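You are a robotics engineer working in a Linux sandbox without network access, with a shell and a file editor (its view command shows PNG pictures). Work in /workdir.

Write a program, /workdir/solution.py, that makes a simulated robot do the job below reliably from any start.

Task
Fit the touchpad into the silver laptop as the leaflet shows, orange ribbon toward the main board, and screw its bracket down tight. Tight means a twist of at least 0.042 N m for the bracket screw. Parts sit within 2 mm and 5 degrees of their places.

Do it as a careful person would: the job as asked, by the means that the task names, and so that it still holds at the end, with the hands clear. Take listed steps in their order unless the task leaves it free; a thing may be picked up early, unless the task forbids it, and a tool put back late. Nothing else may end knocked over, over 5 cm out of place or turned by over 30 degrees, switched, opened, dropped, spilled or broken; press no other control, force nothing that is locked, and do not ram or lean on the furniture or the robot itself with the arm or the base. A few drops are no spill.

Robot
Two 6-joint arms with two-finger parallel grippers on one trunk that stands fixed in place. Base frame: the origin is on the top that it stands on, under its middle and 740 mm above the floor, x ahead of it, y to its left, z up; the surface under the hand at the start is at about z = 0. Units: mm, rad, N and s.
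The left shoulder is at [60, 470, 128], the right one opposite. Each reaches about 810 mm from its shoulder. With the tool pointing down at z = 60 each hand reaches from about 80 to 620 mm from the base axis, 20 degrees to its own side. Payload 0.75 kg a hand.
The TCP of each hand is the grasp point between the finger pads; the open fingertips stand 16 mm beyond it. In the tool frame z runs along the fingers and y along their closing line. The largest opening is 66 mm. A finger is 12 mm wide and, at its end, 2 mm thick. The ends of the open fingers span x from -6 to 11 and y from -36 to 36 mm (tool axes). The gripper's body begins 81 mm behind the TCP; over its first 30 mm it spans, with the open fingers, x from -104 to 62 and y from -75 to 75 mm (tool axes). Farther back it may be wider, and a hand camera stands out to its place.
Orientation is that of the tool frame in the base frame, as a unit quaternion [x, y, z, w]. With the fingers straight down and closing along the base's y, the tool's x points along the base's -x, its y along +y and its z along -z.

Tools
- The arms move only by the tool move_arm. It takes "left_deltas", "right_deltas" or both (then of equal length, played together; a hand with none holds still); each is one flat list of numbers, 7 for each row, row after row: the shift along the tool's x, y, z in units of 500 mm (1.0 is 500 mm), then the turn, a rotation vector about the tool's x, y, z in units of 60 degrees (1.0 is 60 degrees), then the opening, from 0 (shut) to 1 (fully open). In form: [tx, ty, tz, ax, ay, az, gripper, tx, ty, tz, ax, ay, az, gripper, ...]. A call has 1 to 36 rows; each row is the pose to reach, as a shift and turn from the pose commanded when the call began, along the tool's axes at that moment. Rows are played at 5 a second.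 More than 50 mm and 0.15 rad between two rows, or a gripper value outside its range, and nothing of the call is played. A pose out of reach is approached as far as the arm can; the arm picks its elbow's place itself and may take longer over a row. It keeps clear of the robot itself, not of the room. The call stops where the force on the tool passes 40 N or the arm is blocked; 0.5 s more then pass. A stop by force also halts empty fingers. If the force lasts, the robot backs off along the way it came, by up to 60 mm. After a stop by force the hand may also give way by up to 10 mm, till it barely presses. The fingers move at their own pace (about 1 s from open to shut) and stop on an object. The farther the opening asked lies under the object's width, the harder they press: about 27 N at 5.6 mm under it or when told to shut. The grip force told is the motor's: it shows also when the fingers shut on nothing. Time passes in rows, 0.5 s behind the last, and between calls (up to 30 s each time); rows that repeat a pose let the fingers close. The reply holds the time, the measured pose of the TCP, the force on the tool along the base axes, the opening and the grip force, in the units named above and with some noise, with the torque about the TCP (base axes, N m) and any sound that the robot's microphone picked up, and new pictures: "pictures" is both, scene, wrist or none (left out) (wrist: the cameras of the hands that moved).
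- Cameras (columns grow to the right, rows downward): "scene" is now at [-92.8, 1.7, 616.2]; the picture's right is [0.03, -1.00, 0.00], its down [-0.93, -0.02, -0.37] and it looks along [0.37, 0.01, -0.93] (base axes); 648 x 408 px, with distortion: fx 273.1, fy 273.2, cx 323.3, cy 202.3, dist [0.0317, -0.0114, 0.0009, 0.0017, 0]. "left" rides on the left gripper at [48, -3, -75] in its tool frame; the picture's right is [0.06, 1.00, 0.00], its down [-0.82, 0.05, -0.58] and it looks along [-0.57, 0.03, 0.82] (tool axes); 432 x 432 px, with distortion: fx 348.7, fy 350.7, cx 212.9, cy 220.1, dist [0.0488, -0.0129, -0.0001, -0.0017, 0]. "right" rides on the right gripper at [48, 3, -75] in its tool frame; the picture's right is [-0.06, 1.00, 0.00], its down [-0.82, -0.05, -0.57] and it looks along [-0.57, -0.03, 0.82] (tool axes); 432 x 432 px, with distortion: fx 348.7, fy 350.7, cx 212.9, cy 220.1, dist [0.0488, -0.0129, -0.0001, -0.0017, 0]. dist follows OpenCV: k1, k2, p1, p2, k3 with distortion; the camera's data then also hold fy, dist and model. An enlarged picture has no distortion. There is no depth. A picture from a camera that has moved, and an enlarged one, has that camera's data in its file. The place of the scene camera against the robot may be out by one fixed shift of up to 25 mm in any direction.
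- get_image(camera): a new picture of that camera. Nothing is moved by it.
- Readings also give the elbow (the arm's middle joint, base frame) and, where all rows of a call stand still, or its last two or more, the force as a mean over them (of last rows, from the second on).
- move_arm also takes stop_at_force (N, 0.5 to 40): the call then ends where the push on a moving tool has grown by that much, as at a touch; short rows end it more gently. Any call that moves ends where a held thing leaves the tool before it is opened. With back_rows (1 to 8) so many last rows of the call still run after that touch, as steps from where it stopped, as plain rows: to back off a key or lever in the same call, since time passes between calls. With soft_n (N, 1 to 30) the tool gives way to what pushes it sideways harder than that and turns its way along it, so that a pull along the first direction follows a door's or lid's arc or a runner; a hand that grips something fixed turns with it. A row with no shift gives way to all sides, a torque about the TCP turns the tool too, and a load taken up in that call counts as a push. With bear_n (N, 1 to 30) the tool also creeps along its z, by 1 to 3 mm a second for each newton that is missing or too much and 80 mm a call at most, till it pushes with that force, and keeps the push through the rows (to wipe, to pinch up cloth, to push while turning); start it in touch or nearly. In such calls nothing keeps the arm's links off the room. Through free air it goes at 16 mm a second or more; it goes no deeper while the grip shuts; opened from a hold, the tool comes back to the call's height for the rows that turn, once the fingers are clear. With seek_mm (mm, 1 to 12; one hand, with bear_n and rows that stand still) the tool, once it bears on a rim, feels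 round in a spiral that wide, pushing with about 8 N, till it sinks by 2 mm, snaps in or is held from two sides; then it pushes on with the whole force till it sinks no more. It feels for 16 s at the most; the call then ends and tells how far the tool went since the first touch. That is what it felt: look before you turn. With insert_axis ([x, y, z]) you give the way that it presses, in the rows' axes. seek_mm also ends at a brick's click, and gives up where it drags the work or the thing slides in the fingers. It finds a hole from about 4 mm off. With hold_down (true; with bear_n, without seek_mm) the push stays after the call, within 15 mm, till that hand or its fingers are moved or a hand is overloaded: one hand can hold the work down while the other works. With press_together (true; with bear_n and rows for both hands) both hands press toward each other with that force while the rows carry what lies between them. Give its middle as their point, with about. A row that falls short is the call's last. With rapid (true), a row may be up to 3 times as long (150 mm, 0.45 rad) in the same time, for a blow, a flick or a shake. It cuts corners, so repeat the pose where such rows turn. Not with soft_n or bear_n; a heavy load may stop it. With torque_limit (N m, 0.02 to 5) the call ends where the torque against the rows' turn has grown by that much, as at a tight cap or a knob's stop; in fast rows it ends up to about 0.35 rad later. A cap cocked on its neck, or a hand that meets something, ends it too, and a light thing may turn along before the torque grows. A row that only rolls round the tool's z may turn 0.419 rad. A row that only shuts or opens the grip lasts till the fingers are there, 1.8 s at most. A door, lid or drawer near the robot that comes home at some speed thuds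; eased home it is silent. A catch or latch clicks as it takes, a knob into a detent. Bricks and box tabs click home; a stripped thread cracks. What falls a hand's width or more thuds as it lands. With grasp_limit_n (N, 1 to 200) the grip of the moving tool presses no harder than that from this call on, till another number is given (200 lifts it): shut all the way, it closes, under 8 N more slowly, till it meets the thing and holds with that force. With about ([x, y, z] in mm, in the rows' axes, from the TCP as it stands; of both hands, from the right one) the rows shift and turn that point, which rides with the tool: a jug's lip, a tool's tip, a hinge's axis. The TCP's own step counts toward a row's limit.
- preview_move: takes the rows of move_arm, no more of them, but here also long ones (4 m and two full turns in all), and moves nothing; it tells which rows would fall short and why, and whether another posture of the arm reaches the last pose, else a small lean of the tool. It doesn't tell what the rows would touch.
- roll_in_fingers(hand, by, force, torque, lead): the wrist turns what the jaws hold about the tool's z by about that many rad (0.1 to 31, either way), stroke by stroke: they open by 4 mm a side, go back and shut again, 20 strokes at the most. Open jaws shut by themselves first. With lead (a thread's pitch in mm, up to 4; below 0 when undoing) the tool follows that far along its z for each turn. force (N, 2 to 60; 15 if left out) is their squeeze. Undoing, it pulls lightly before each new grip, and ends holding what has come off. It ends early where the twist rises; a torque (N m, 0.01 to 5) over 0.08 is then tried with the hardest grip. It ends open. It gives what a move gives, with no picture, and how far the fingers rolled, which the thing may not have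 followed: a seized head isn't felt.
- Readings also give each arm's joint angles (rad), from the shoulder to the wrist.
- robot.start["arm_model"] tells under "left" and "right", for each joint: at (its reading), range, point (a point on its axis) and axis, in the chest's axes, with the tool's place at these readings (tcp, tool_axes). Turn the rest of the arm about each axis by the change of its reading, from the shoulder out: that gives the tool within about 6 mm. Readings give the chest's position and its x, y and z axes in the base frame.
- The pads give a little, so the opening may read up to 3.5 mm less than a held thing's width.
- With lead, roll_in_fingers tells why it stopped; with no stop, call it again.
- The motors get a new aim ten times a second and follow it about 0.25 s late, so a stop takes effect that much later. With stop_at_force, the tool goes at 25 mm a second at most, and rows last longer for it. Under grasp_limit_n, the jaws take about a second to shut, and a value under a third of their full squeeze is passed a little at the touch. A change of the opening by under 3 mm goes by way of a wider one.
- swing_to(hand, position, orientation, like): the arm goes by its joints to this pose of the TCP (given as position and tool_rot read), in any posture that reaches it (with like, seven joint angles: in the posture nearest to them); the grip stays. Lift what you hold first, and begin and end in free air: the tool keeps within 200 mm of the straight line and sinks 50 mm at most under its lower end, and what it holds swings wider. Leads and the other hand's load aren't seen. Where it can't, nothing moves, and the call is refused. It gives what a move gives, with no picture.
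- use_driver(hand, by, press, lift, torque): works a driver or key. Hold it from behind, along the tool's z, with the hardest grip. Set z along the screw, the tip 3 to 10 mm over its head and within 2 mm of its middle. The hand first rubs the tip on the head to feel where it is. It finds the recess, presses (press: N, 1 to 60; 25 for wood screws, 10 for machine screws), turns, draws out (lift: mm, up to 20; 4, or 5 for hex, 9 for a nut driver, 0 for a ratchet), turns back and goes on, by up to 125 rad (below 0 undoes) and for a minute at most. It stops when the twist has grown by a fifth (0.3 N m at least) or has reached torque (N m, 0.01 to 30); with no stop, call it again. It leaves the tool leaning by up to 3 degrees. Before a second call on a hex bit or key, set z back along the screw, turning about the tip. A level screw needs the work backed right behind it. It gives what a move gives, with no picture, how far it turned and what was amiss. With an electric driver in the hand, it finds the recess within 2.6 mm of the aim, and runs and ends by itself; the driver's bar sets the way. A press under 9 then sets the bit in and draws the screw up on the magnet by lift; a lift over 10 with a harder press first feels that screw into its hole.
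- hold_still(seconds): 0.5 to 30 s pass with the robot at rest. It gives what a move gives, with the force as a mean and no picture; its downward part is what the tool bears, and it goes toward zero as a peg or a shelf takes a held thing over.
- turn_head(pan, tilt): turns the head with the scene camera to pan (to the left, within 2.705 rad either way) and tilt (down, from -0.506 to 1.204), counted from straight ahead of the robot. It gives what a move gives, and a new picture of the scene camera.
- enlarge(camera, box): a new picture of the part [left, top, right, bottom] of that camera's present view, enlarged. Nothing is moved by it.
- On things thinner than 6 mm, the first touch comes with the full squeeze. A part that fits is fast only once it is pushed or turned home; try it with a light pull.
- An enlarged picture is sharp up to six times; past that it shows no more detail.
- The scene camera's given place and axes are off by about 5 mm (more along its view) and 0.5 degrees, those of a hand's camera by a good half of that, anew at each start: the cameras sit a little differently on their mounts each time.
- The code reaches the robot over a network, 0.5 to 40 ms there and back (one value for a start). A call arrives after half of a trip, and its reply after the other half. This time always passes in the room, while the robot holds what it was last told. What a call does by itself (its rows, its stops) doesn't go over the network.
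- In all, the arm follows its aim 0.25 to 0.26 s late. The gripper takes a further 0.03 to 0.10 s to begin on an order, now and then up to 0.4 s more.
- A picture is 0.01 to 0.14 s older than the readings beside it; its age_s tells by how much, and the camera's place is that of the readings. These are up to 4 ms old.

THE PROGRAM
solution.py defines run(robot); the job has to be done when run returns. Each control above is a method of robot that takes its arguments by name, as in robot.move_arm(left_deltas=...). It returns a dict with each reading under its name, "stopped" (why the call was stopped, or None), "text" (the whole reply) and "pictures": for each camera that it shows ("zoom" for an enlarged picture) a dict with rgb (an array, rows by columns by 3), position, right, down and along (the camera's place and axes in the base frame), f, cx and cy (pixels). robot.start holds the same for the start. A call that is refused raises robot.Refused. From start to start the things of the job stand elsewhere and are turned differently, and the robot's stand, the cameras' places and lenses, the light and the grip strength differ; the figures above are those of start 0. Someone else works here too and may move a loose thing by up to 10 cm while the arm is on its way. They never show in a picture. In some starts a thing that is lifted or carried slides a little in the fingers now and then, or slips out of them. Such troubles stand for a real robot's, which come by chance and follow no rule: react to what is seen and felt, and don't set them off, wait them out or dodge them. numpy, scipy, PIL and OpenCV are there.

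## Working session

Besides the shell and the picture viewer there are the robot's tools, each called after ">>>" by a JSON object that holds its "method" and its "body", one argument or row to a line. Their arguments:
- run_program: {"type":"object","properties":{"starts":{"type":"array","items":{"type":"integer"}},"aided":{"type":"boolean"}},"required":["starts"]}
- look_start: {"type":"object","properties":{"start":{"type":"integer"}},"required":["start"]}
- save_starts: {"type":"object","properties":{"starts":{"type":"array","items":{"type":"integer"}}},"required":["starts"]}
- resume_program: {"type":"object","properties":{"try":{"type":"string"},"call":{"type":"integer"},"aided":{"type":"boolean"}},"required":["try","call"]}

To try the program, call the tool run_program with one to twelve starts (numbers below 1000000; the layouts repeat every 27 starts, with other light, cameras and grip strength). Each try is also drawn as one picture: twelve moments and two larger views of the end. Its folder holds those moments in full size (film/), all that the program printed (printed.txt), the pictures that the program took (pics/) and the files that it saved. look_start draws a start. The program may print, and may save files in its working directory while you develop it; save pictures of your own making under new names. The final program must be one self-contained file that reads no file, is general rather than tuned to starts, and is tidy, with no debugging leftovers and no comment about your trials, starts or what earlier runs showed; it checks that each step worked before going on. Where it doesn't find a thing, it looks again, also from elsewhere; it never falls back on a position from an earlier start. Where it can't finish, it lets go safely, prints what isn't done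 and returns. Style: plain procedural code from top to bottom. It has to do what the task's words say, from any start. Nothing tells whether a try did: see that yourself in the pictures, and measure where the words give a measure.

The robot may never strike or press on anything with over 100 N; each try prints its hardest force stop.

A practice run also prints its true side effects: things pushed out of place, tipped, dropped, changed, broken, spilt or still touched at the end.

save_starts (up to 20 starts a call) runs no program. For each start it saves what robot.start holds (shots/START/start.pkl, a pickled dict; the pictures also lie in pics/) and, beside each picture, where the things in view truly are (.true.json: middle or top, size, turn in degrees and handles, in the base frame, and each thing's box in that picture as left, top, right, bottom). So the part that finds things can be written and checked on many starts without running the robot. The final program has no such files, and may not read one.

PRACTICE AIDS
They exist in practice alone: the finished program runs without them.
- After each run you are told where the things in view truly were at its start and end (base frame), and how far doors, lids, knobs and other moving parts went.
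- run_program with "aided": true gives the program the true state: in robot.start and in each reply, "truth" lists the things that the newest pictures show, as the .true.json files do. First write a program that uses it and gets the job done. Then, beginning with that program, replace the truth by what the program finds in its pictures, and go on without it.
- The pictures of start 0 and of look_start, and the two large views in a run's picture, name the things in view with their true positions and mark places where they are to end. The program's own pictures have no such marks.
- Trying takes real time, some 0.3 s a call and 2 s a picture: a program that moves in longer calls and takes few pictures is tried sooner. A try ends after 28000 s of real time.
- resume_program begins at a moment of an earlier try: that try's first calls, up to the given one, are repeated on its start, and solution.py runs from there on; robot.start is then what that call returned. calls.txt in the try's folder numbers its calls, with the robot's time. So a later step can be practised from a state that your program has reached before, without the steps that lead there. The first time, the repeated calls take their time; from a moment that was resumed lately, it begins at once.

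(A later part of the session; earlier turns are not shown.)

```bash
cd /workdir; cat src/d_motion.py
```

```text
# ---------------------------------------------------------------- moving an arm
#
# An arm is a dict. Its "angles" are the joint readings, and the true angles differ from them by "offset" and by
# a sag that grows with reach. Friction makes each joint stop short of its aim: "lag" holds the middle and the
# half width of that dead band, learnt from every move, so that the aim can be set just beyond the goal.

OPEN = 66.0
FINGERTIP = 15.0
ROLL_LIMIT = 3.0
JOINT_STIFFNESS = 3e5


def read_pose(reply, hand):
    return pose(reply[hand + "_position"], Rotation.from_quat(reply[hand + "_tool_rot"]).as_rotvec())


def camera_pose(picture):
    return pose(picture["position"], turn_of(np.c_[picture["right"], picture["down"], picture["along"]]))


def make_arm(robot, hand):
    start = robot.start
    arm = dict(robot=robot, hand=hand, chain=read_chain(start, hand), aim=read_pose(start, hand), opening=OPEN,
               holds=None, lens=start["pictures"][hand], trim=np.zeros(6), offset=np.zeros(11),
               offset_spread=np.diag(np.square([0.02, 0.015, 0.015, 0.05, 0.03, 0.06, 0.01, 0.005, 20, 20, 3])),
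               lag=np.array([[0, 2.5], [-5, 11], [0, 7], [8, 3], [0, 3], [0, 3]]) / 1000,
               lag_spread=np.tile(np.diag([0.005, 0.003]) ** 2, (6, 1, 1)))
    arm["mount"] = at(z=-FINGERTIP) @ inv(arm["aim"]) @ camera_pose(arm["lens"])
    take_readings(arm, start)
    return arm


def take_readings(arm, reply):
    hand = arm["hand"]
    angles = np.array(reply[hand + "_joint angles"])[JOINTS]
    T, jacobian = forward(arm["chain"], angles)
    weight = 1 / np.repeat([0.06, 0.0012], 3)
    rows = np.vstack([jacobian * weight[:, None], np.eye(6) / 0.0006])
    wanted = np.r_[gap(T, read_pose(reply, hand)) * weight, np.zeros(6)]
    arm.update(angles=angles + np.linalg.lstsq(rows, wanted, rcond=None)[0], reply=reply,
               width=reply[hand + "_gripper_width"], force=np.array(reply[hand + "_wrist_force"]))


def offset_basis(arm, angles):
    """How the true joint angles depend on the six joint offsets and the two sags."""
    levers = -forward(arm["chain"], angles)[1][2] / 450
    return np.c_[np.eye(6), np.diag(levers)[:, 1:3]]


def tip_at(arm, angles):
    """The true pose of the point between the fingertips, on the tool's axis."""
    true = angles + offset_basis(arm, angles) @ arm["offset"][:8]
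    return pose(arm["offset"][8:]) @ forward(arm["chain"], true)[0] @ at(z=FINGERTIP)


def tip(arm):
    return tip_at(arm, arm["angles"])


def jacobian_at(arm, point):
    """How a point that rides with the hand shifts and turns with each joint."""
    tool, jacobian = forward(arm["chain"], arm["angles"] + arm["offset"][:6])
    jacobian[:3] += np.cross(jacobian[3:].T, point - arm["offset"][8:] - tool[:3, 3]).T
    return jacobian


def angles_for(arm, T, near):
    tool = pose(-arm["offset"][8:]) @ T @ at(z=-FINGERTIP)
    true = backward(arm["chain"], tool, near + arm["offset"][:6])
    angles = true - offset_basis(arm, true - arm["offset"][:6]) @ arm["offset"][:8]
    angles[5] = np.clip(wrap(angles[5]), -ROLL_LIMIT, ROLL_LIMIT)
    return angles


def bearing(arm, T):
    """The direction from the shoulder to a pose: the yaw that the hand has there when its wrist is not rolled."""
    x, y = T[:2, 3] - arm["chain"]["points"][0, :2]
    return float(np.arctan2(y, x))


def lose_aim(arm):
    """After a call that moved the aim by itself, takes the aim to be where the arm rests."""
    lag = 0 if "now the measured one" in arm["reply"]["text"] else arm["lag"][:, 0]
    arm["aim"] = forward(arm["chain"], arm["angles"] + lag)[0]
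    arm["lag_spread"][:, 0, 0] += 0.008 ** 2


def learn_lag(arm, before, wanted):
    lag = backward(arm["chain"], arm["aim"], arm["angles"]) - arm["angles"]
    moved = arm["angles"] - before
    drift = 0.0004 + 0.01 * min(norm(moved[:5]), 0.6)
    for j, spread in enumerate(arm["lag_spread"]):
        spread += np.diag([drift, drift / 2]) ** 2
        sliding = abs(moved[j]) > 0.002
        row = np.array([1, np.sign(moved[j] if sliding else wanted[j] - before[j])])
        surprise = lag[j] - row @ arm["lag"][j]
        if sliding or surprise * row[1] > 0:
            gain = spread @ row / (row @ spread @ row + 0.003 ** 2)
            arm["lag"][j] += gain * surprise
            spread -= np.outer(gain, row @ spread)
    arm["trim"] = np.zeros(6)
    arm["lag"][:, 1] = np.clip(arm["lag"][:, 1], 0.001, [0.005, 0.02, 0.016, 0.005, 0.007, 0.005])


def rows_for(arm, aims):
    """A row for each aim (a pose of the tool as the motors read it)."""
    rows, turn = [], np.zeros(3)
    for aim in aims:
        step = inv(arm["aim"]) @ aim
        short = turn_of(step)
        long = short - 2 * np.pi * short / (norm(short) + 1e-9)
        turn = long if norm(short) > 0.3 and norm(long - turn) < norm(short - turn) else short
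        rows += [*(step[:3, 3] / 500), *(turn / (np.pi / 3)), np.clip(arm["opening"] / OPEN, 0, 1)]
    return {arm["hand"] + "_deltas": [float(v) for v in rows]}


def send(arm, aims, **options):
    """Plays the aims. Tells whether all were played in full."""
    reply = arm["robot"].move_arm(**rows_for(arm, aims), **options)
    take_readings(arm, reply)
    whole = not reply["stopped"] and "out of reach" not in reply["text"]
    arm["aim"] = aims[-1]
    if not whole:
        dbg('STOP', notes(reply), tip(arm)[:3, 3], arm['force'])  # DBG
        lose_aim(arm)
    thing = arm["holds"]
    if thing and ("left the tool" in reply["text"] or arm["width"] < thing["width"] / 2):
        thing["pose"] = level(tip(arm) @ thing["held"], 10)
        arm["holds"] = None
        raise Trouble(f"the {thing['name']} slipped out of the fingers")
    return whole


def reaches(arm, poses):
    """Tells whether the fingertips can go through the poses, with room toward the trunk and toward the shoulder."""
    angles = angles_for(arm, poses[0], arm["angles"])
    aims = [arm["aim"] @ at(yaw=part * (angles[5] - arm["angles"][5])) for part in (0.25, 0.5, 0.75, 1)]
    for T in poses:
        for body, margin in (((0, 0), 12), (arm["chain"]["points"][0, :2], 6)):
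            inward = np.r_[body + arm["offset"][8:10] - T[:2, 3], 0]
            angles = angles_for(arm, pose(margin * inward / norm(inward)) @ T, angles)
            aims.append(forward(arm["chain"], angles)[0])
    return "would fall short" not in arm["robot"].preview_move(**rows_for(arm, aims))["text"]


def follow(arm, path, learn=True, **options):
    """Takes the joints through a list of angles, each aim set beyond its goal by the joint's lag."""
    before = arm["angles"]
    steps = np.diff([before, *path], axis=0)
    beyond = arm["lag"][:, 0] + arm["lag"][:, 1] * np.clip(steps * len(path) / 0.0008, -1, 1)
    whole = send(arm, [forward(arm["chain"], angles)[0] for angles in path + beyond], **options)
    if learn and whole:
        learn_lag(arm, before, path[-1])
    return whole


def line_of_poses(arm, start, goal, speed):
    """A pose for each row of a straight move at up to speed (mm/s). The wrist rolls the way that it has room."""
    roll = angles_for(arm, goal, arm["angles"])[5] - angles_for(arm, start, arm["angles"])[5]
    way = gap(start, goal @ at(yaw=-roll))
    turn = max(norm(way[3:] + roll * T[:3, 2]) for T in (start, goal))
    count = int(np.ceil(1.5 * max(norm(way[:3]) / (speed * 0.2), turn / 0.12, 0.1)))
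    parts = np.arange(1, count + 1) / count
    return [pose(start[:3, 3] + part * way[:3], turn_of(pose(turn=part * way[3:]) @ start)) @ at(yaw=part * roll)
            for part in parts ** 2 * (3 - 2 * parts)]


def move(arm, goal, speed=150.0, **options):
    """Takes the fingertips to a pose along a straight line. Tells whether nothing stopped them."""
    path = [arm["angles"]]
    for T in line_of_poses(arm, tip(arm), goal, speed):
        path.append(angles_for(arm, T, path[-1]))
    return all(follow(arm, piece, **options) for piece in np.array_split(path[1:], (len(path) + 34) // 36))


def lift(arm, height, speed=40.0, learn=True):
    """Raises the hand by at least two thirds of a height, aiming higher where friction holds it back."""
    goal = aim = at(z=height) @ tip(arm)
    for _ in range(3):
        move(arm, aim, speed, learn=learn)
        short = gap(tip(arm), goal)[2]
        if short < height / 3:
            return
        dbg('SHORT LIFT', height, short)  # DBG
        aim = at(z=min(short, 10)) @ aim
    raise Trouble(f"the {arm['hand']} hand did not come up")


def relax(arm):
    """Sets each joint's aim to the middle of its dead band, where the arm neither presses nor creeps."""
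    return follow(arm, [arm["angles"]], learn=False)


def settle(arm, goal, within, turn, point=(0, 0, 0), tries=25):
    """Nudges a point that rides with the fingertips to its goal, within limits along their axes. Tells if it did."""
    for _ in range(tries):
        now = tip(arm)
        miss = gap(now @ pose(point), goal @ pose(point))
        if (np.abs(miss[:3] @ goal[:3, :3]) < within).all() and np.abs(miss[3:]).max() < turn:
            return relax(arm)
        jacobian = jacobian_at(arm, apply(now, point))
        step = np.linalg.solve(jacobian, miss)
        step[3:] *= np.abs(step[3:]) > 0.6 * turn
        step[:3] = np.linalg.solve(jacobian[:3, :3], miss[:3] - jacobian[:3, 3:] @ step[3:])
        if not follow(arm, [arm["angles"] + step * min(1, 0.04 / norm(step))]):
            break
    return False


def ways_up(jacobian, elbow):
    """The changes of the joints that raise a point by 1 mm: one to lift it off, and one to be undone as it lands.

    A nearly straight arm lifts off by its shoulder alone, so that it drags nothing. It would hardly turn the
    shoulder for a straight way down, so it is made to, and the other joints make up for it."""
    rise = inv(jacobian)[:, 2]
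    if elbow > 1.1:
        return rise, rise
    idle = np.r_[0, 1, np.linalg.solve(jacobian[:3, 2:5], -jacobian[:3, 1]), 0]
    return np.eye(6)[1] / jacobian[2, 1], rise - (0.0035 + rise[1]) * idle


def tap(arm, place, end, push, gain=0.4):
    """Lifts an end (a pose in the hand) and sets it down on a place, aiming push below it. Gives the miss.

    The same long way down each time leaves the joints with the same lag, so a trim can take up a share (gain) of
    the miss: sideways by the wrist, and in height if the tap is aimed to end in the air."""
    jacobian = jacobian_at(arm, (tip(arm) @ end)[:3, 3])
    away, rise = ways_up(jacobian, arm["angles"][2])
    goal = angles_for(arm, place @ inv(end), arm["angles"]) + arm["trim"]
    path = [arm["angles"] + max(1, z - gap(place, tip(arm) @ end)[2]) * away for z in (5, 9, 11)]
    path += [goal + z * rise for z in (16, 17, *np.linspace(13, -push, 5))]
    need(follow(arm, path, learn=False), "the arm was stopped as it tapped")
    miss = gap(place, tip(arm) @ end)[:3]
    arm["trim"][3:5] -= gain * np.linalg.solve(jacobian[:2, 3:5], np.clip(miss[:2], -4, 4))
    if push < -3:
        arm["trim"] -= gain * (miss[2] + push) * rise
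    dbg('tap', push, miss, arm['force'][2], tilt_of(tip(arm)) * 57.3)  # DBG
    return miss


def feel(arm, place, end):
    """Taps lower and lower, until a flat place has twice held the end back. Gives the height at which it does."""
    for gain in (0.8, 0.5, 0.5, 0.5):
        if abs(tap(arm, place, end, -4, gain)[2] - 4) < 1.5 - gain:
            break
    push, touches = 1.0, [np.inf]
    for _ in range(12):
        height = tap(arm, place, end, push)[2]
        if height + push > 0.7:
            if min(abs(height - touch) for touch in touches) < 0.25:
                return place[2, 3] + height
            touches.append(height)
        push = 1.6 - height
        if push > 9:
            break
    raise Trouble("the hand felt nothing firm under it")


def spiral(width):
    """Shifts that stay at the middle at first, and then wind outward."""
    radii = np.sqrt([0, 0, *np.arange(0, width ** 2, 0.1 * width)])
    return [radius * at(yaw=2.4 * k)[:3, 0] for k, radius in enumerate(radii)]


def sink(arm, mouth, end, least, play, shifts):
    """Taps at shifts from a hole's mouth until the end sinks by least, within play of it. Tells whether it did."""
    for shift in shifts:
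        trim = arm["trim"].copy()
        miss = tap(arm, pose(shift) @ mouth, end, least + 1.2) + shift
        if norm(miss[:2]) < play and miss[2] < -least:
            arm["trim"] = trim
            return True
    return False


def grip(arm, opening):
    arm["opening"] = opening
    send(arm, [arm["aim"]] * 2)


def hold(arm, thing):
    thing["held"] = inv(tip(arm)) @ thing["pose"]
    thing["held"][1, 3] = 0
    thing["taken_from"] = thing["pose"]
    arm["holds"] = thing


def end_in_hand(arm):
    """The lower end of the held screw or screwdriver. Its lean is left out, so that the hand stays upright."""
    return over(pose(apply(arm["holds"]["held"], (0, 0, -arm["holds"]["length"]))))


def grab(arm, thing):
    grip(arm, 0)
    dbg('grab', thing['name'], arm['width'], gap(np.eye(4), inv(tip(arm)) @ over(thing["pose"])) * DEG)  # DBG
    if abs(arm["width"] - thing["width"]) > 1 + thing["width"] / 15:
        grip(arm, thing["width"] + 12)
        raise Trouble(f"the fingers did not get hold of the {thing['name']}")
    hold(arm, thing)


def release(arm, opening):
    thing, arm["holds"] = arm["holds"], None
    thing["pose"] = tip(arm) @ thing["held"]
    grip(arm, opening)


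def press(arm, force):
    """Moves each joint's aim on by as much as the joint gives under a force (N) from below."""
    aim = backward(arm["chain"], arm["aim"], arm["angles"])
    load = -jacobian_at(arm, tip(arm)[:3, 3])[2] * force / JOINT_STIFFNESS
    send(arm, [forward(arm["chain"], aim + part * load)[0] for part in (0.4, 0.7, 1)])


def roll(arm, angle, step=0.41, **options):
    """Rolls the wrist to an angle, by step in each row."""
    turn = np.clip(angle - arm["angles"][5], -34 * step, 34 * step)
    send(arm, [arm["aim"] @ at(yaw=yaw) for yaw in np.linspace(0, turn, int(abs(turn) / step) + 2)[1:]], **options)


def twist(arm, angle, point):
    """Rolls the wrist to an angle, and bends it so that a point beside its axis stays where it is."""
    aim, angles, aims = backward(arm["chain"], arm["aim"], arm["angles"]), arm["angles"].copy(), []
    place = apply(tip(arm), point)
    wrist = jacobian_at(arm, place)[:2, 3:5]
    for angles[5] in np.linspace(angles[5], angle, 37)[1:]:
        step = np.linalg.solve(wrist, (place - apply(tip_at(arm, angles), point))[:2])
        angles[3:5] += step
        aim[3:] = angles[3:] + arm["lag"][3:, 0] + arm["lag"][3:, 1] * np.clip(np.r_[step, 1] / 0.0005, -1, 1)
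        aims.append(forward(arm["chain"], aim)[0])
    send(arm, aims)
```

```bash
cd /workdir; cat src/0_doc.txt src/a_geom.py src/e_shapes.py src/f_look.py src/w_run.py
```

```text
"""Fits the touchpad into the laptop and screws its bracket down.

The left hand lays in the touchpad and then the bracket. The right hand sets the four screws with its fingers,
tightens them with the screwdriver and puts that back. Things are found by fitting their outlines to the edges
in the pictures, and heights are felt by tapping.
"""

import cv2
import numpy as np
from scipy.spatial import ConvexHull
from scipy.spatial.transform import Rotation


class Trouble(Exception):
    """A step did not work; the text tells what was seen or felt."""


def need(condition, trouble):
    if not condition:
        raise Trouble(trouble)


# ---------------------------------------------------------------- poses (4 x 4, mm and rad)


def pose(shift=(0, 0, 0), turn=(0, 0, 0)):
    T = np.eye(4)
    T[:3, :3] = cv2.Rodrigues(np.array(turn, float))[0]
    T[:3, 3] = shift
    return T


def at(x=0.0, y=0.0, z=0.0, yaw=0.0):
    return pose((x, y, z), (0, 0, yaw))


def inv(T):
    return np.linalg.inv(T)


def apply(T, points):
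    return np.asarray(points, float) @ T[:3, :3].T + T[:3, 3]


def turn_of(T):
    return Rotation.from_matrix(T[:3, :3]).as_rotvec()


def yaw_of(T):
    return float(np.arctan2(T[1, 0], T[0, 0]))


def tilt_of(T):
    return float(np.arccos(min(1.0, abs(T[2, 2]))))


def wrap(angle, period=2 * np.pi):
    return (angle + period / 2) % period - period / 2


def norm(v):
    return float(np.linalg.norm(v))


def gap(A, B):
    """Shift and turn, along the outer frame's axes, that lead from pose A to pose B."""
    return np.r_[B[:3, 3] - A[:3, 3], turn_of(B[:3, :3] @ A[:3, :3].T)]


def over(T, x=0.0, y=0.0, z=0.0, yaw=0.0, lean=0.0):
    """The pose of a hand that points down at a place given in the frame T."""
    return T @ at(x, y, z, yaw) @ pose(turn=(0, np.pi + lean, 0))


def level(T, z):
    return at(T[0, 3], T[1, 3], z, yaw_of(T))


def raised(T, height):
    return at(z=max(0, height - T[2, 3])) @ T


def along_sight(T, view, z):
    """The pose at height z that looks, from the view, to be at the same place as T."""
    ray = T[:3, 3] - view["pose"][:3, 3]
    return pose(ray * (z - T[2, 3]) / ray[2]) @ T


def apart(A, B):
    """The distance between two poses as seen from above."""
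    return norm((B - A)[:2, 3])


# ---------------------------------------------------------------- the shapes of the things
#
# Each thing's x runs along it, and its y toward the main board where it belongs in the laptop. Its origin is the
# middle of its top face; the seat's is the middle of its floor.

POSTS = [(-58, -14.05), (58, 14.05), (-58, 14.05), (58, -14.05)]
POST_TOP = 4.55
RACK_HOLES = [32.2 * k for k in (-1.5, -0.5, 0.5, 1.5)]
RACK_TO_HEAD = 8.8
SCREW_LENGTH = 8.2
HEAD_HEIGHT = 3.8
DRIVER_LENGTH = 136.0
TUBE_TOP = 38.0

# Round bodies, as (height, radius) pairs.
CAP = [(-14, 8.0), (-12, 8.5), (-3, 8.5), (0, 6.0)]
HANDLE = [(-67, 9.7), (-14, 9.7)]
COLLAR = [(-86, 3.8), (-78, 6.77), (-67, 6.95)]
SHAFT = [(6, 2.15), (50, 2.15)]
BLADE = [(0, 1.28), (1.4, 2.15), (6, 2.15)]
FOOT = [(-8, 33.8), (0, 33.8)]
TUBE = [(0, 12), (90, 12)]


def round_body(profile, count=32):
    return np.vstack([circle(0, 0, z, radius, ANY, count=count)[:, :3] for z, radius in profile])


def laptop_outline():
    """What stays in sight of the laptop when the parts are in: the ribbon's lead and the main board's edge."""
    return np.vstack([rectangle(-6, 6, 29.55, 58, 0.2, WARM),
                      line((-90, 58.08, 0.2), (-8, 58.08, 0.2), -LIGHT, step=3),
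                      line((8, 58.08, 0.2), (90, 58.08, 0.2), -LIGHT, step=3)])


def posts_outline():
    return np.vstack([laptop_outline()] + [circle(x, y, POST_TOP, 4.15, WARM, POST_TOP) for x, y in POSTS])


def seat_outline():
    return np.vstack([posts_outline(), rectangle(-48, 48, -27, 27, 0, -LIGHT, cut=9.2)])


def pad_outline():
    board = np.vstack([rectangle(-47.5, 47.5, -26.5, 26.5, 0, GREEN, cut=2.1),
                       rectangle(-28.55, 40.28, -21.54, 21.32, 0, LIGHT, cut=1.1),
                       rectangle(-27.69, 39.42, -20.68, 20.46, 0, -LIGHT, cut=1.1)])
    ribbon = [line((-9.1, 26, 0.2), (-9.1, 22, 0.2), WARM, step=0.7),
              line((9.1, 22, 0.2), (9.1, 26, 0.2), WARM, step=0.7),
              line((8, 26.6, 0.2), (-8, 26.6, 0.2), WARM, step=0.7),
              line((-10, 14.37, 0.2), (10, 14.37, 0.2), LIGHT, step=0.7)]
    return np.vstack([board[(np.abs(board[:, 0]) > 13) | (board[:, 1] < 0)], *ribbon])


def bracket_outline(colour, posts=POSTS):
    ends = rectangle(-64, 64, -20, 20, 0, colour, 1.2)
    windows = [circle(x, 0, 0, 9.13, colour, 1.2, 36, True) for x in (-26, 0, 26)]
    holes = [circle(x, y, 0, 2.0, colour, 1.2, 16, True) for x, y in posts]
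    return np.vstack([ends[np.abs(ends[:, 0]) > 46], *windows, *holes])


def hole_outline():
    """The brass post, as it shows through a hole of the bracket."""
    return circle(0, 0, -0.4, 2.2, -BRASS, 0.5, 48, True)


def rack_outline(screws):
    heads = [moved(head_outline(24), at(x, 0, RACK_TO_HEAD)) for x in screws]
    return np.vstack([rectangle(-65, 65, -20, 20, 0, WARM, 9), *heads])


def head_outline(count=48):
    return circle(0, 0, -0.7, 3.38, -LIGHT, HEAD_HEIGHT - 0.7, count)


def rim_outline(width, colour):
    """The middle of that half of a head's rim where a hand's camera doesn't see the head's mirroring wall."""
    outline = circle(0, 0, -0.9, 3.45, colour, count=192)
    return outline[(outline[:, 0] > -0.2) & (np.abs(outline[:, 1]) < width / 2)]


def collar_outline(eye):
    outline = silhouette(round_body(COLLAR, 96), eye, RED, step=0.3)
    return outline[(outline[:, 2] < -70) & (np.abs(outline[:, 1]) < 3.8)]


def driver_outline(eye):
    return np.vstack([silhouette(round_body(CAP, 48), eye, WARM),
                      silhouette(round_body(COLLAR, 64), eye, WARM, [round_body(HANDLE)])])


def bit_outline(eye):
    """The two crossed blades and the shaft above them, about the screwdriver's end."""
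    blade = np.vstack([box(radius, 0.46, z, z) for z, radius in BLADE])
    bodies = [blade, blade[:, [1, 0, 2]], round_body(SHAFT)]
    outline = np.vstack([silhouette(body, eye, -LIGHT, bodies[:k] + bodies[k + 1:], step)
                         for k, (body, step) in enumerate(zip(bodies, (0.15, 0.15, 1)))])
    return outline[outline[:, 2] < 20]


def stand_outline(eye):
    return silhouette(round_body(FOOT, 64), eye, -GREEN, [round_body(TUBE)], 3)


def socket_outline():
    return circle(0, 0, 0, 2.65, -LIGHT, count=48)


def finger_outline(width):
    """The edges of both fingers, about the point between their tips."""
    edges = [((8.52, -0.14, -0.11), (-1.2, -0.14, -0.03), (0, -1, 0.3)),
             ((-1.55, -0.14, -0.03), (-11.73, 2.6, -30), (-1, -1, 0)),
             ((8.52, -0.14, -0.11), (8.52, 1.43, -0.11), (1, 0, 0)),
             ((8.52, 1.43, -0.11), (12.47, 10.39, -20), (1, 0, 0))]
    finger = []
    for a, b, out in edges:
        finger.append(line(a, b, -LIGHT, step=0.7))
        finger[-1][:, 6:9] = out
    finger = np.vstack(finger)
    finger[:, 1] += width / 2
    return np.vstack([finger, finger * np.r_[np.tile((1, -1, 1), 3), np.ones(4)]])


def finger_body(width, side):
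    corners = np.array([(-1.6, -0.2, 0), (8.6, -0.2, 0), (8.6, 1.5, 0), (-1.6, 1.5, 0),
                        (-27, 6, -75), (24, 6, -75), (24, 36, -75), (-27, 36, -75)])
    return (corners + (0, width / 2, 0)) * (1, side, 1)


def box(x, y, z0, z1):
    return np.array([(i * x, j * y, z) for i in (-1, 1) for j in (-1, 1) for z in (z0, z1)], float)


# ---------------------------------------------------------------- looking with a hand's camera

FREE = [30, 30, 30, 0.15, 0.15, 0.3]
LEVEL = [30, 30, 0.3, 0.004, 0.004, 0.3]
LYING = [30, 30, 5, 0.003, 0.003, 0.3]
UPRIGHT = [30, 30, 5, 0.015, 0.015, 0.001]


def zoom_box(lens, camera, points, margin=6.0):
    """The part of a camera's picture that holds the points, with the picture's proportions."""
    size = np.array(lens["rgb"].shape[1::-1], float)
    if points is None:
        return [0, 0, int(size[0]), int(size[1])]
    pixels = project(dict(lens, pose=camera), points)[0]
    low, high = np.clip(pixels.min(0) - margin, 0, size), np.clip(pixels.max(0) + margin, 0, size)
    span = size * np.clip(((high - low) / size).max(), 1 / 6, 1)
    corner = np.clip((low + high - span) / 2, 0, size - span)
    return [int(round(v)) for v in (*corner, *(corner + span))]


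def eye(arm):
    return tip(arm) @ arm["mount"]


def look(arm, points=None, fingers=False):
    """A view from the hand, enlarged round the points. The fingers are masked out unless they are asked for."""
    send(arm, [arm["aim"]])
    reply = arm["robot"].enlarge(camera=arm["hand"], box=zoom_box(arm["lens"], eye(arm), points))
    view = make_view(reply["pictures"]["zoom"], eye(arm))
    for side in () if fingers else (-1, 1):
        hide(view, apply(tip(arm), finger_body(arm["width"], side)), 1 + view["f"] / 250)
    return view


def find_fingers(arm):
    """Corrects the camera's place on the hand from where it sees the fingertips. Tells whether it saw them."""
    view, outline, here = look(arm, fingers=True), finger_outline(arm["width"]), tip(arm)
    T, score = max((search(view, outline, here @ at(z=z), 9, [0], 0.3) for z in range(-8, 9, 2)),
                   key=lambda found: found[1])
    T, share, _ = fit([(view, outline)], T, [3, 3, 3, 0.005, 0.005, 0.005], 1.5, here)
    dbg('fingers', score, share, gap(np.eye(4), inv(here) @ T) * DEG); shot('fingers', view, [(outline, T)])  # DBG
    if share > 0.72:
        arm["mount"] = inv(T) @ view["pose"]
    return share > 0.72


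def correct(arm, seen, known, information):
    """Corrects the arm's offsets so that a thing seen at one pose lies at its known one. Gives the hand's change."""
    before = tip(arm)
    slope = np.c_[jacobian_at(arm, seen[:3, 3]) @ offset_basis(arm, arm["angles"]), np.eye(6)[:, :3]]
    axes = np.kron(np.eye(2), seen[:3, :3])
    noise = axes @ inv(information) @ axes.T + np.diag(np.square([0.2, 0.2, 0.2, 0.002, 0.002, 0.002]))
    spread = arm["offset_spread"] + np.diag(np.square([0.0005] * 8 + [0.1] * 3))
    gain = spread @ slope.T @ inv(slope @ spread @ slope.T + noise)
    arm["offset"] = arm["offset"] + gain @ gap(seen, known)
    arm["offset_spread"] = spread - gain @ slope @ spread
    return tip(arm) @ inv(before)


def outline_in(view, thing, T):
    """A thing's outline; that of a round thing depends on where it is seen from."""
    outline = thing["outline"]
    return outline(apply(inv(T), view["pose"][:3, 3])) if callable(outline) else outline


def yaws_within(turn, step):
    return np.linspace(-turn, turn, 2 * round(turn / step) + 1)


def refine(thing, view, prior, slack):
    T = prior
    for reach in (5, 2):
        T, share, information = fit([(view, outline_in(view, thing, T))], T, slack, reach * thing["cell"], prior)
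    return T, share, information


def locate(thing, view, radius=0.0, turn=0.0, slack=None, heights=(0,)):
    """Finds a thing in a view, within a radius and turn of its pose. Keeps the new pose and tells if it is there."""
    T, score = thing["pose"], 1.0
    if radius:
        yaws, cell = yaws_within(min(turn, thing["turn"]), 0.07), thing["cell"] * np.interp(radius, (8, 60), (1, 2))
        T, score = max((search(view, outline_in(view, thing, T), at(z=z) @ T, radius, yaws, cell) for z in heights),
                       key=lambda found: found[1])
    fits = [refine(thing, view, T @ guess, slack or thing["slack"]) for guess in [at(), *thing["guesses"]]]
    T, share, information = max(fits, key=lambda found: found[1])
    dbg('locate', thing['name'], score, share, gap(thing['pose'], T) * DEG, '@', T[:3, 3]); shot(thing['name'], view, [(outline_in(view, thing, T), T)])  # DBG
    if share < thing["least"] or (radius > 10 and score < 0.12):
        return False
    thing.update(pose=T, share=share, information=information)
    return True


def locate_in_hand(arm, view, radius=0.0, slack=None):
    """Measures anew how the held thing lies in the fingers. Tells whether it was seen."""
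    thing = arm["holds"]
    thing["pose"] = tip(arm) @ thing["held"]
    seen = locate(thing, view, slack=slack) or (radius and locate(thing, view, radius, slack=slack))
    thing["held"] = inv(tip(arm)) @ thing["pose"]
    return seen


def sight(arm, thing, view, radius, turn=0.0):
    """Corrects the arm's offsets by a view of a thing whose pose is known. Tells whether the thing was seen."""
    seen = dict(thing)
    if not locate(seen, view, radius, turn):
        return False
    for _ in range(2):
        seen["pose"] = correct(arm, seen["pose"], thing["pose"], seen["information"]) @ seen["pose"]
    dbg('   after', arm['offset'][:8] * 57.3, arm['offset'][8:])  # DBG
    return True


# ---------------------------------------------------------------- the job


def make_job(robot):
    tilts = [pose(turn=(0, tilt, 0)) for tilt in (-0.15, 0.15, -0.3, 0.3)]
    shifts = [at(1.5 * np.cos(angle), 1.5 * np.sin(angle)) for angle in np.arange(6) * np.pi / 3]
    pad = make_thing("touchpad", pad_outline(), 16, 1)
    pad.update(width=53, depth=3.8, top=4.2, body=box(48, 27, -4, 0), later_outline=pad_outline(),
               around=posts_outline(), guesses=tilts)
    bracket = make_thing("bracket", bracket_outline(LIGHT), 13.2, 1, np.pi / 2)
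    bracket.update(width=39, depth=0, top=5.3, body=box(64, 20, -4, 8), later_outline=bracket_outline(ANY),
                   around=laptop_outline(), guesses=tilts)
    hole = make_thing("hole", hole_outline(), 0, -1, 0, 0.3, [5, 5, 0.1, 0.001, 0.001, 0.001])
    rack = make_thing("screw rack", rack_outline(RACK_HOLES), 9, -1, np.pi / 2, slack=LYING)
    driver = make_thing("screwdriver", driver_outline, 0, -1, 0, 0.6, UPRIGHT)
    return dict(robot=robot, left=make_arm(robot, "left"), right=make_arm(robot, "right"), pad=pad, bracket=bracket,
                seat=make_thing("laptop", seat_outline(), 9.3, 0),
                rack=dict(rack, screws=RACK_HOLES),
                stand=make_thing("screwdriver's stand", stand_outline, 8, -1, 0, slack=UPRIGHT),
                hole=hole, socket=dict(hole, name="socket", outline=socket_outline(), least=0.5),
                head=dict(hole, name="screw's head", outline=head_outline(), least=0.8, guesses=shifts),
                screw=dict(hole, name="screw", outline=rim_outline(4, -LIGHT), width=5.7, length=SCREW_LENGTH),
                driver=dict(driver, width=12.3, length=DRIVER_LENGTH), heights=dict.fromkeys(POSTS, STARTED))


def look_round(job):
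    for name in ("seat", "stand", "pad", "bracket"):
        find(job, job[name])


def change_hands(job):
    """The left hand makes room, and the right one learns its offsets over the fitted bracket."""
    seat, bracket = job["seat"], job["bracket"]
    for name in ("stand", "rack"):
        find(job, job[name])
    bracket.update(pose=seat["pose"] @ at(z=bracket["top"]), z=seat["z"] + bracket["top"])
    seat["outline"] = np.vstack([laptop_outline(), moved(bracket["outline"], at(z=bracket["top"]))])
    bracket["outline"] = bracket_outline(ANY, [])
    calibrate(job, job["right"])


def attempt(job, step, *arguments):
    """Tries a step up to twelve times. Gives the last trouble, or None if the step worked."""
    for _ in range(12):
        try:
            step(job, *arguments)
            return None
        except (Trouble, job["robot"].Refused) as trouble:
            dbg('TROUBLE', step.__name__, trouble)  # DBG
            print(f"Trouble: {trouble}.")
            last = trouble
    return last


def let_go(job, arm):
    """Puts what a hand still holds back where it was taken."""
    if arm["holds"] is job["driver"]:
        attempt(job, put_driver_back)
    if arm["holds"]:
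        goal = arm["holds"]["taken_from"] @ inv(arm["holds"]["held"])
        travel(job, arm, at(z=50) @ goal)
        move(arm, goal, 20, stop_at_force=15)
        release(arm, arm["width"] + 12)
        move(arm, raised(tip(arm), 180), 60)


def run(robot):
    robot = Spy(robot)  # DBG
    job = make_job(robot)
    TAG['job'] = job  # DBG
    steps = [("find the things", look_round), ("measure the left arm", calibrate, job["left"]),
             ("fit the touchpad", fit_part, job["pad"]), ("fit the bracket", fit_part, job["bracket"]),
             ("measure the right arm", change_hands)]
    for k, post in enumerate(POSTS, 1):
        steps += [(f"set screw {k}", set_screw, post), (f"check screw {k}", check_screw, post)]
    steps += [(f"tighten screw {k}", drive_screw, post) for k, post in enumerate(POSTS, 1)]
    steps += [("put the screwdriver back", put_driver_back), ("take the hands clear", clear_hands)]
    for k, (name, step, *arguments) in enumerate(steps):
        dbg('STEP', name, round(_tm.time() - TAG['t0']))  # DBG
        trouble = attempt(job, step, *arguments)
        if trouble:
            for hand in ("left", "right"):
                attempt(job, let_go, job[hand])
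            attempt(job, clear_hands)
            print(f"Stopped, because {trouble}. Not done: " + ", ".join(step[0] for step in steps[k:]) + ".")
            return
    print("The touchpad and its bracket are in, and the four screws are tight.")
```

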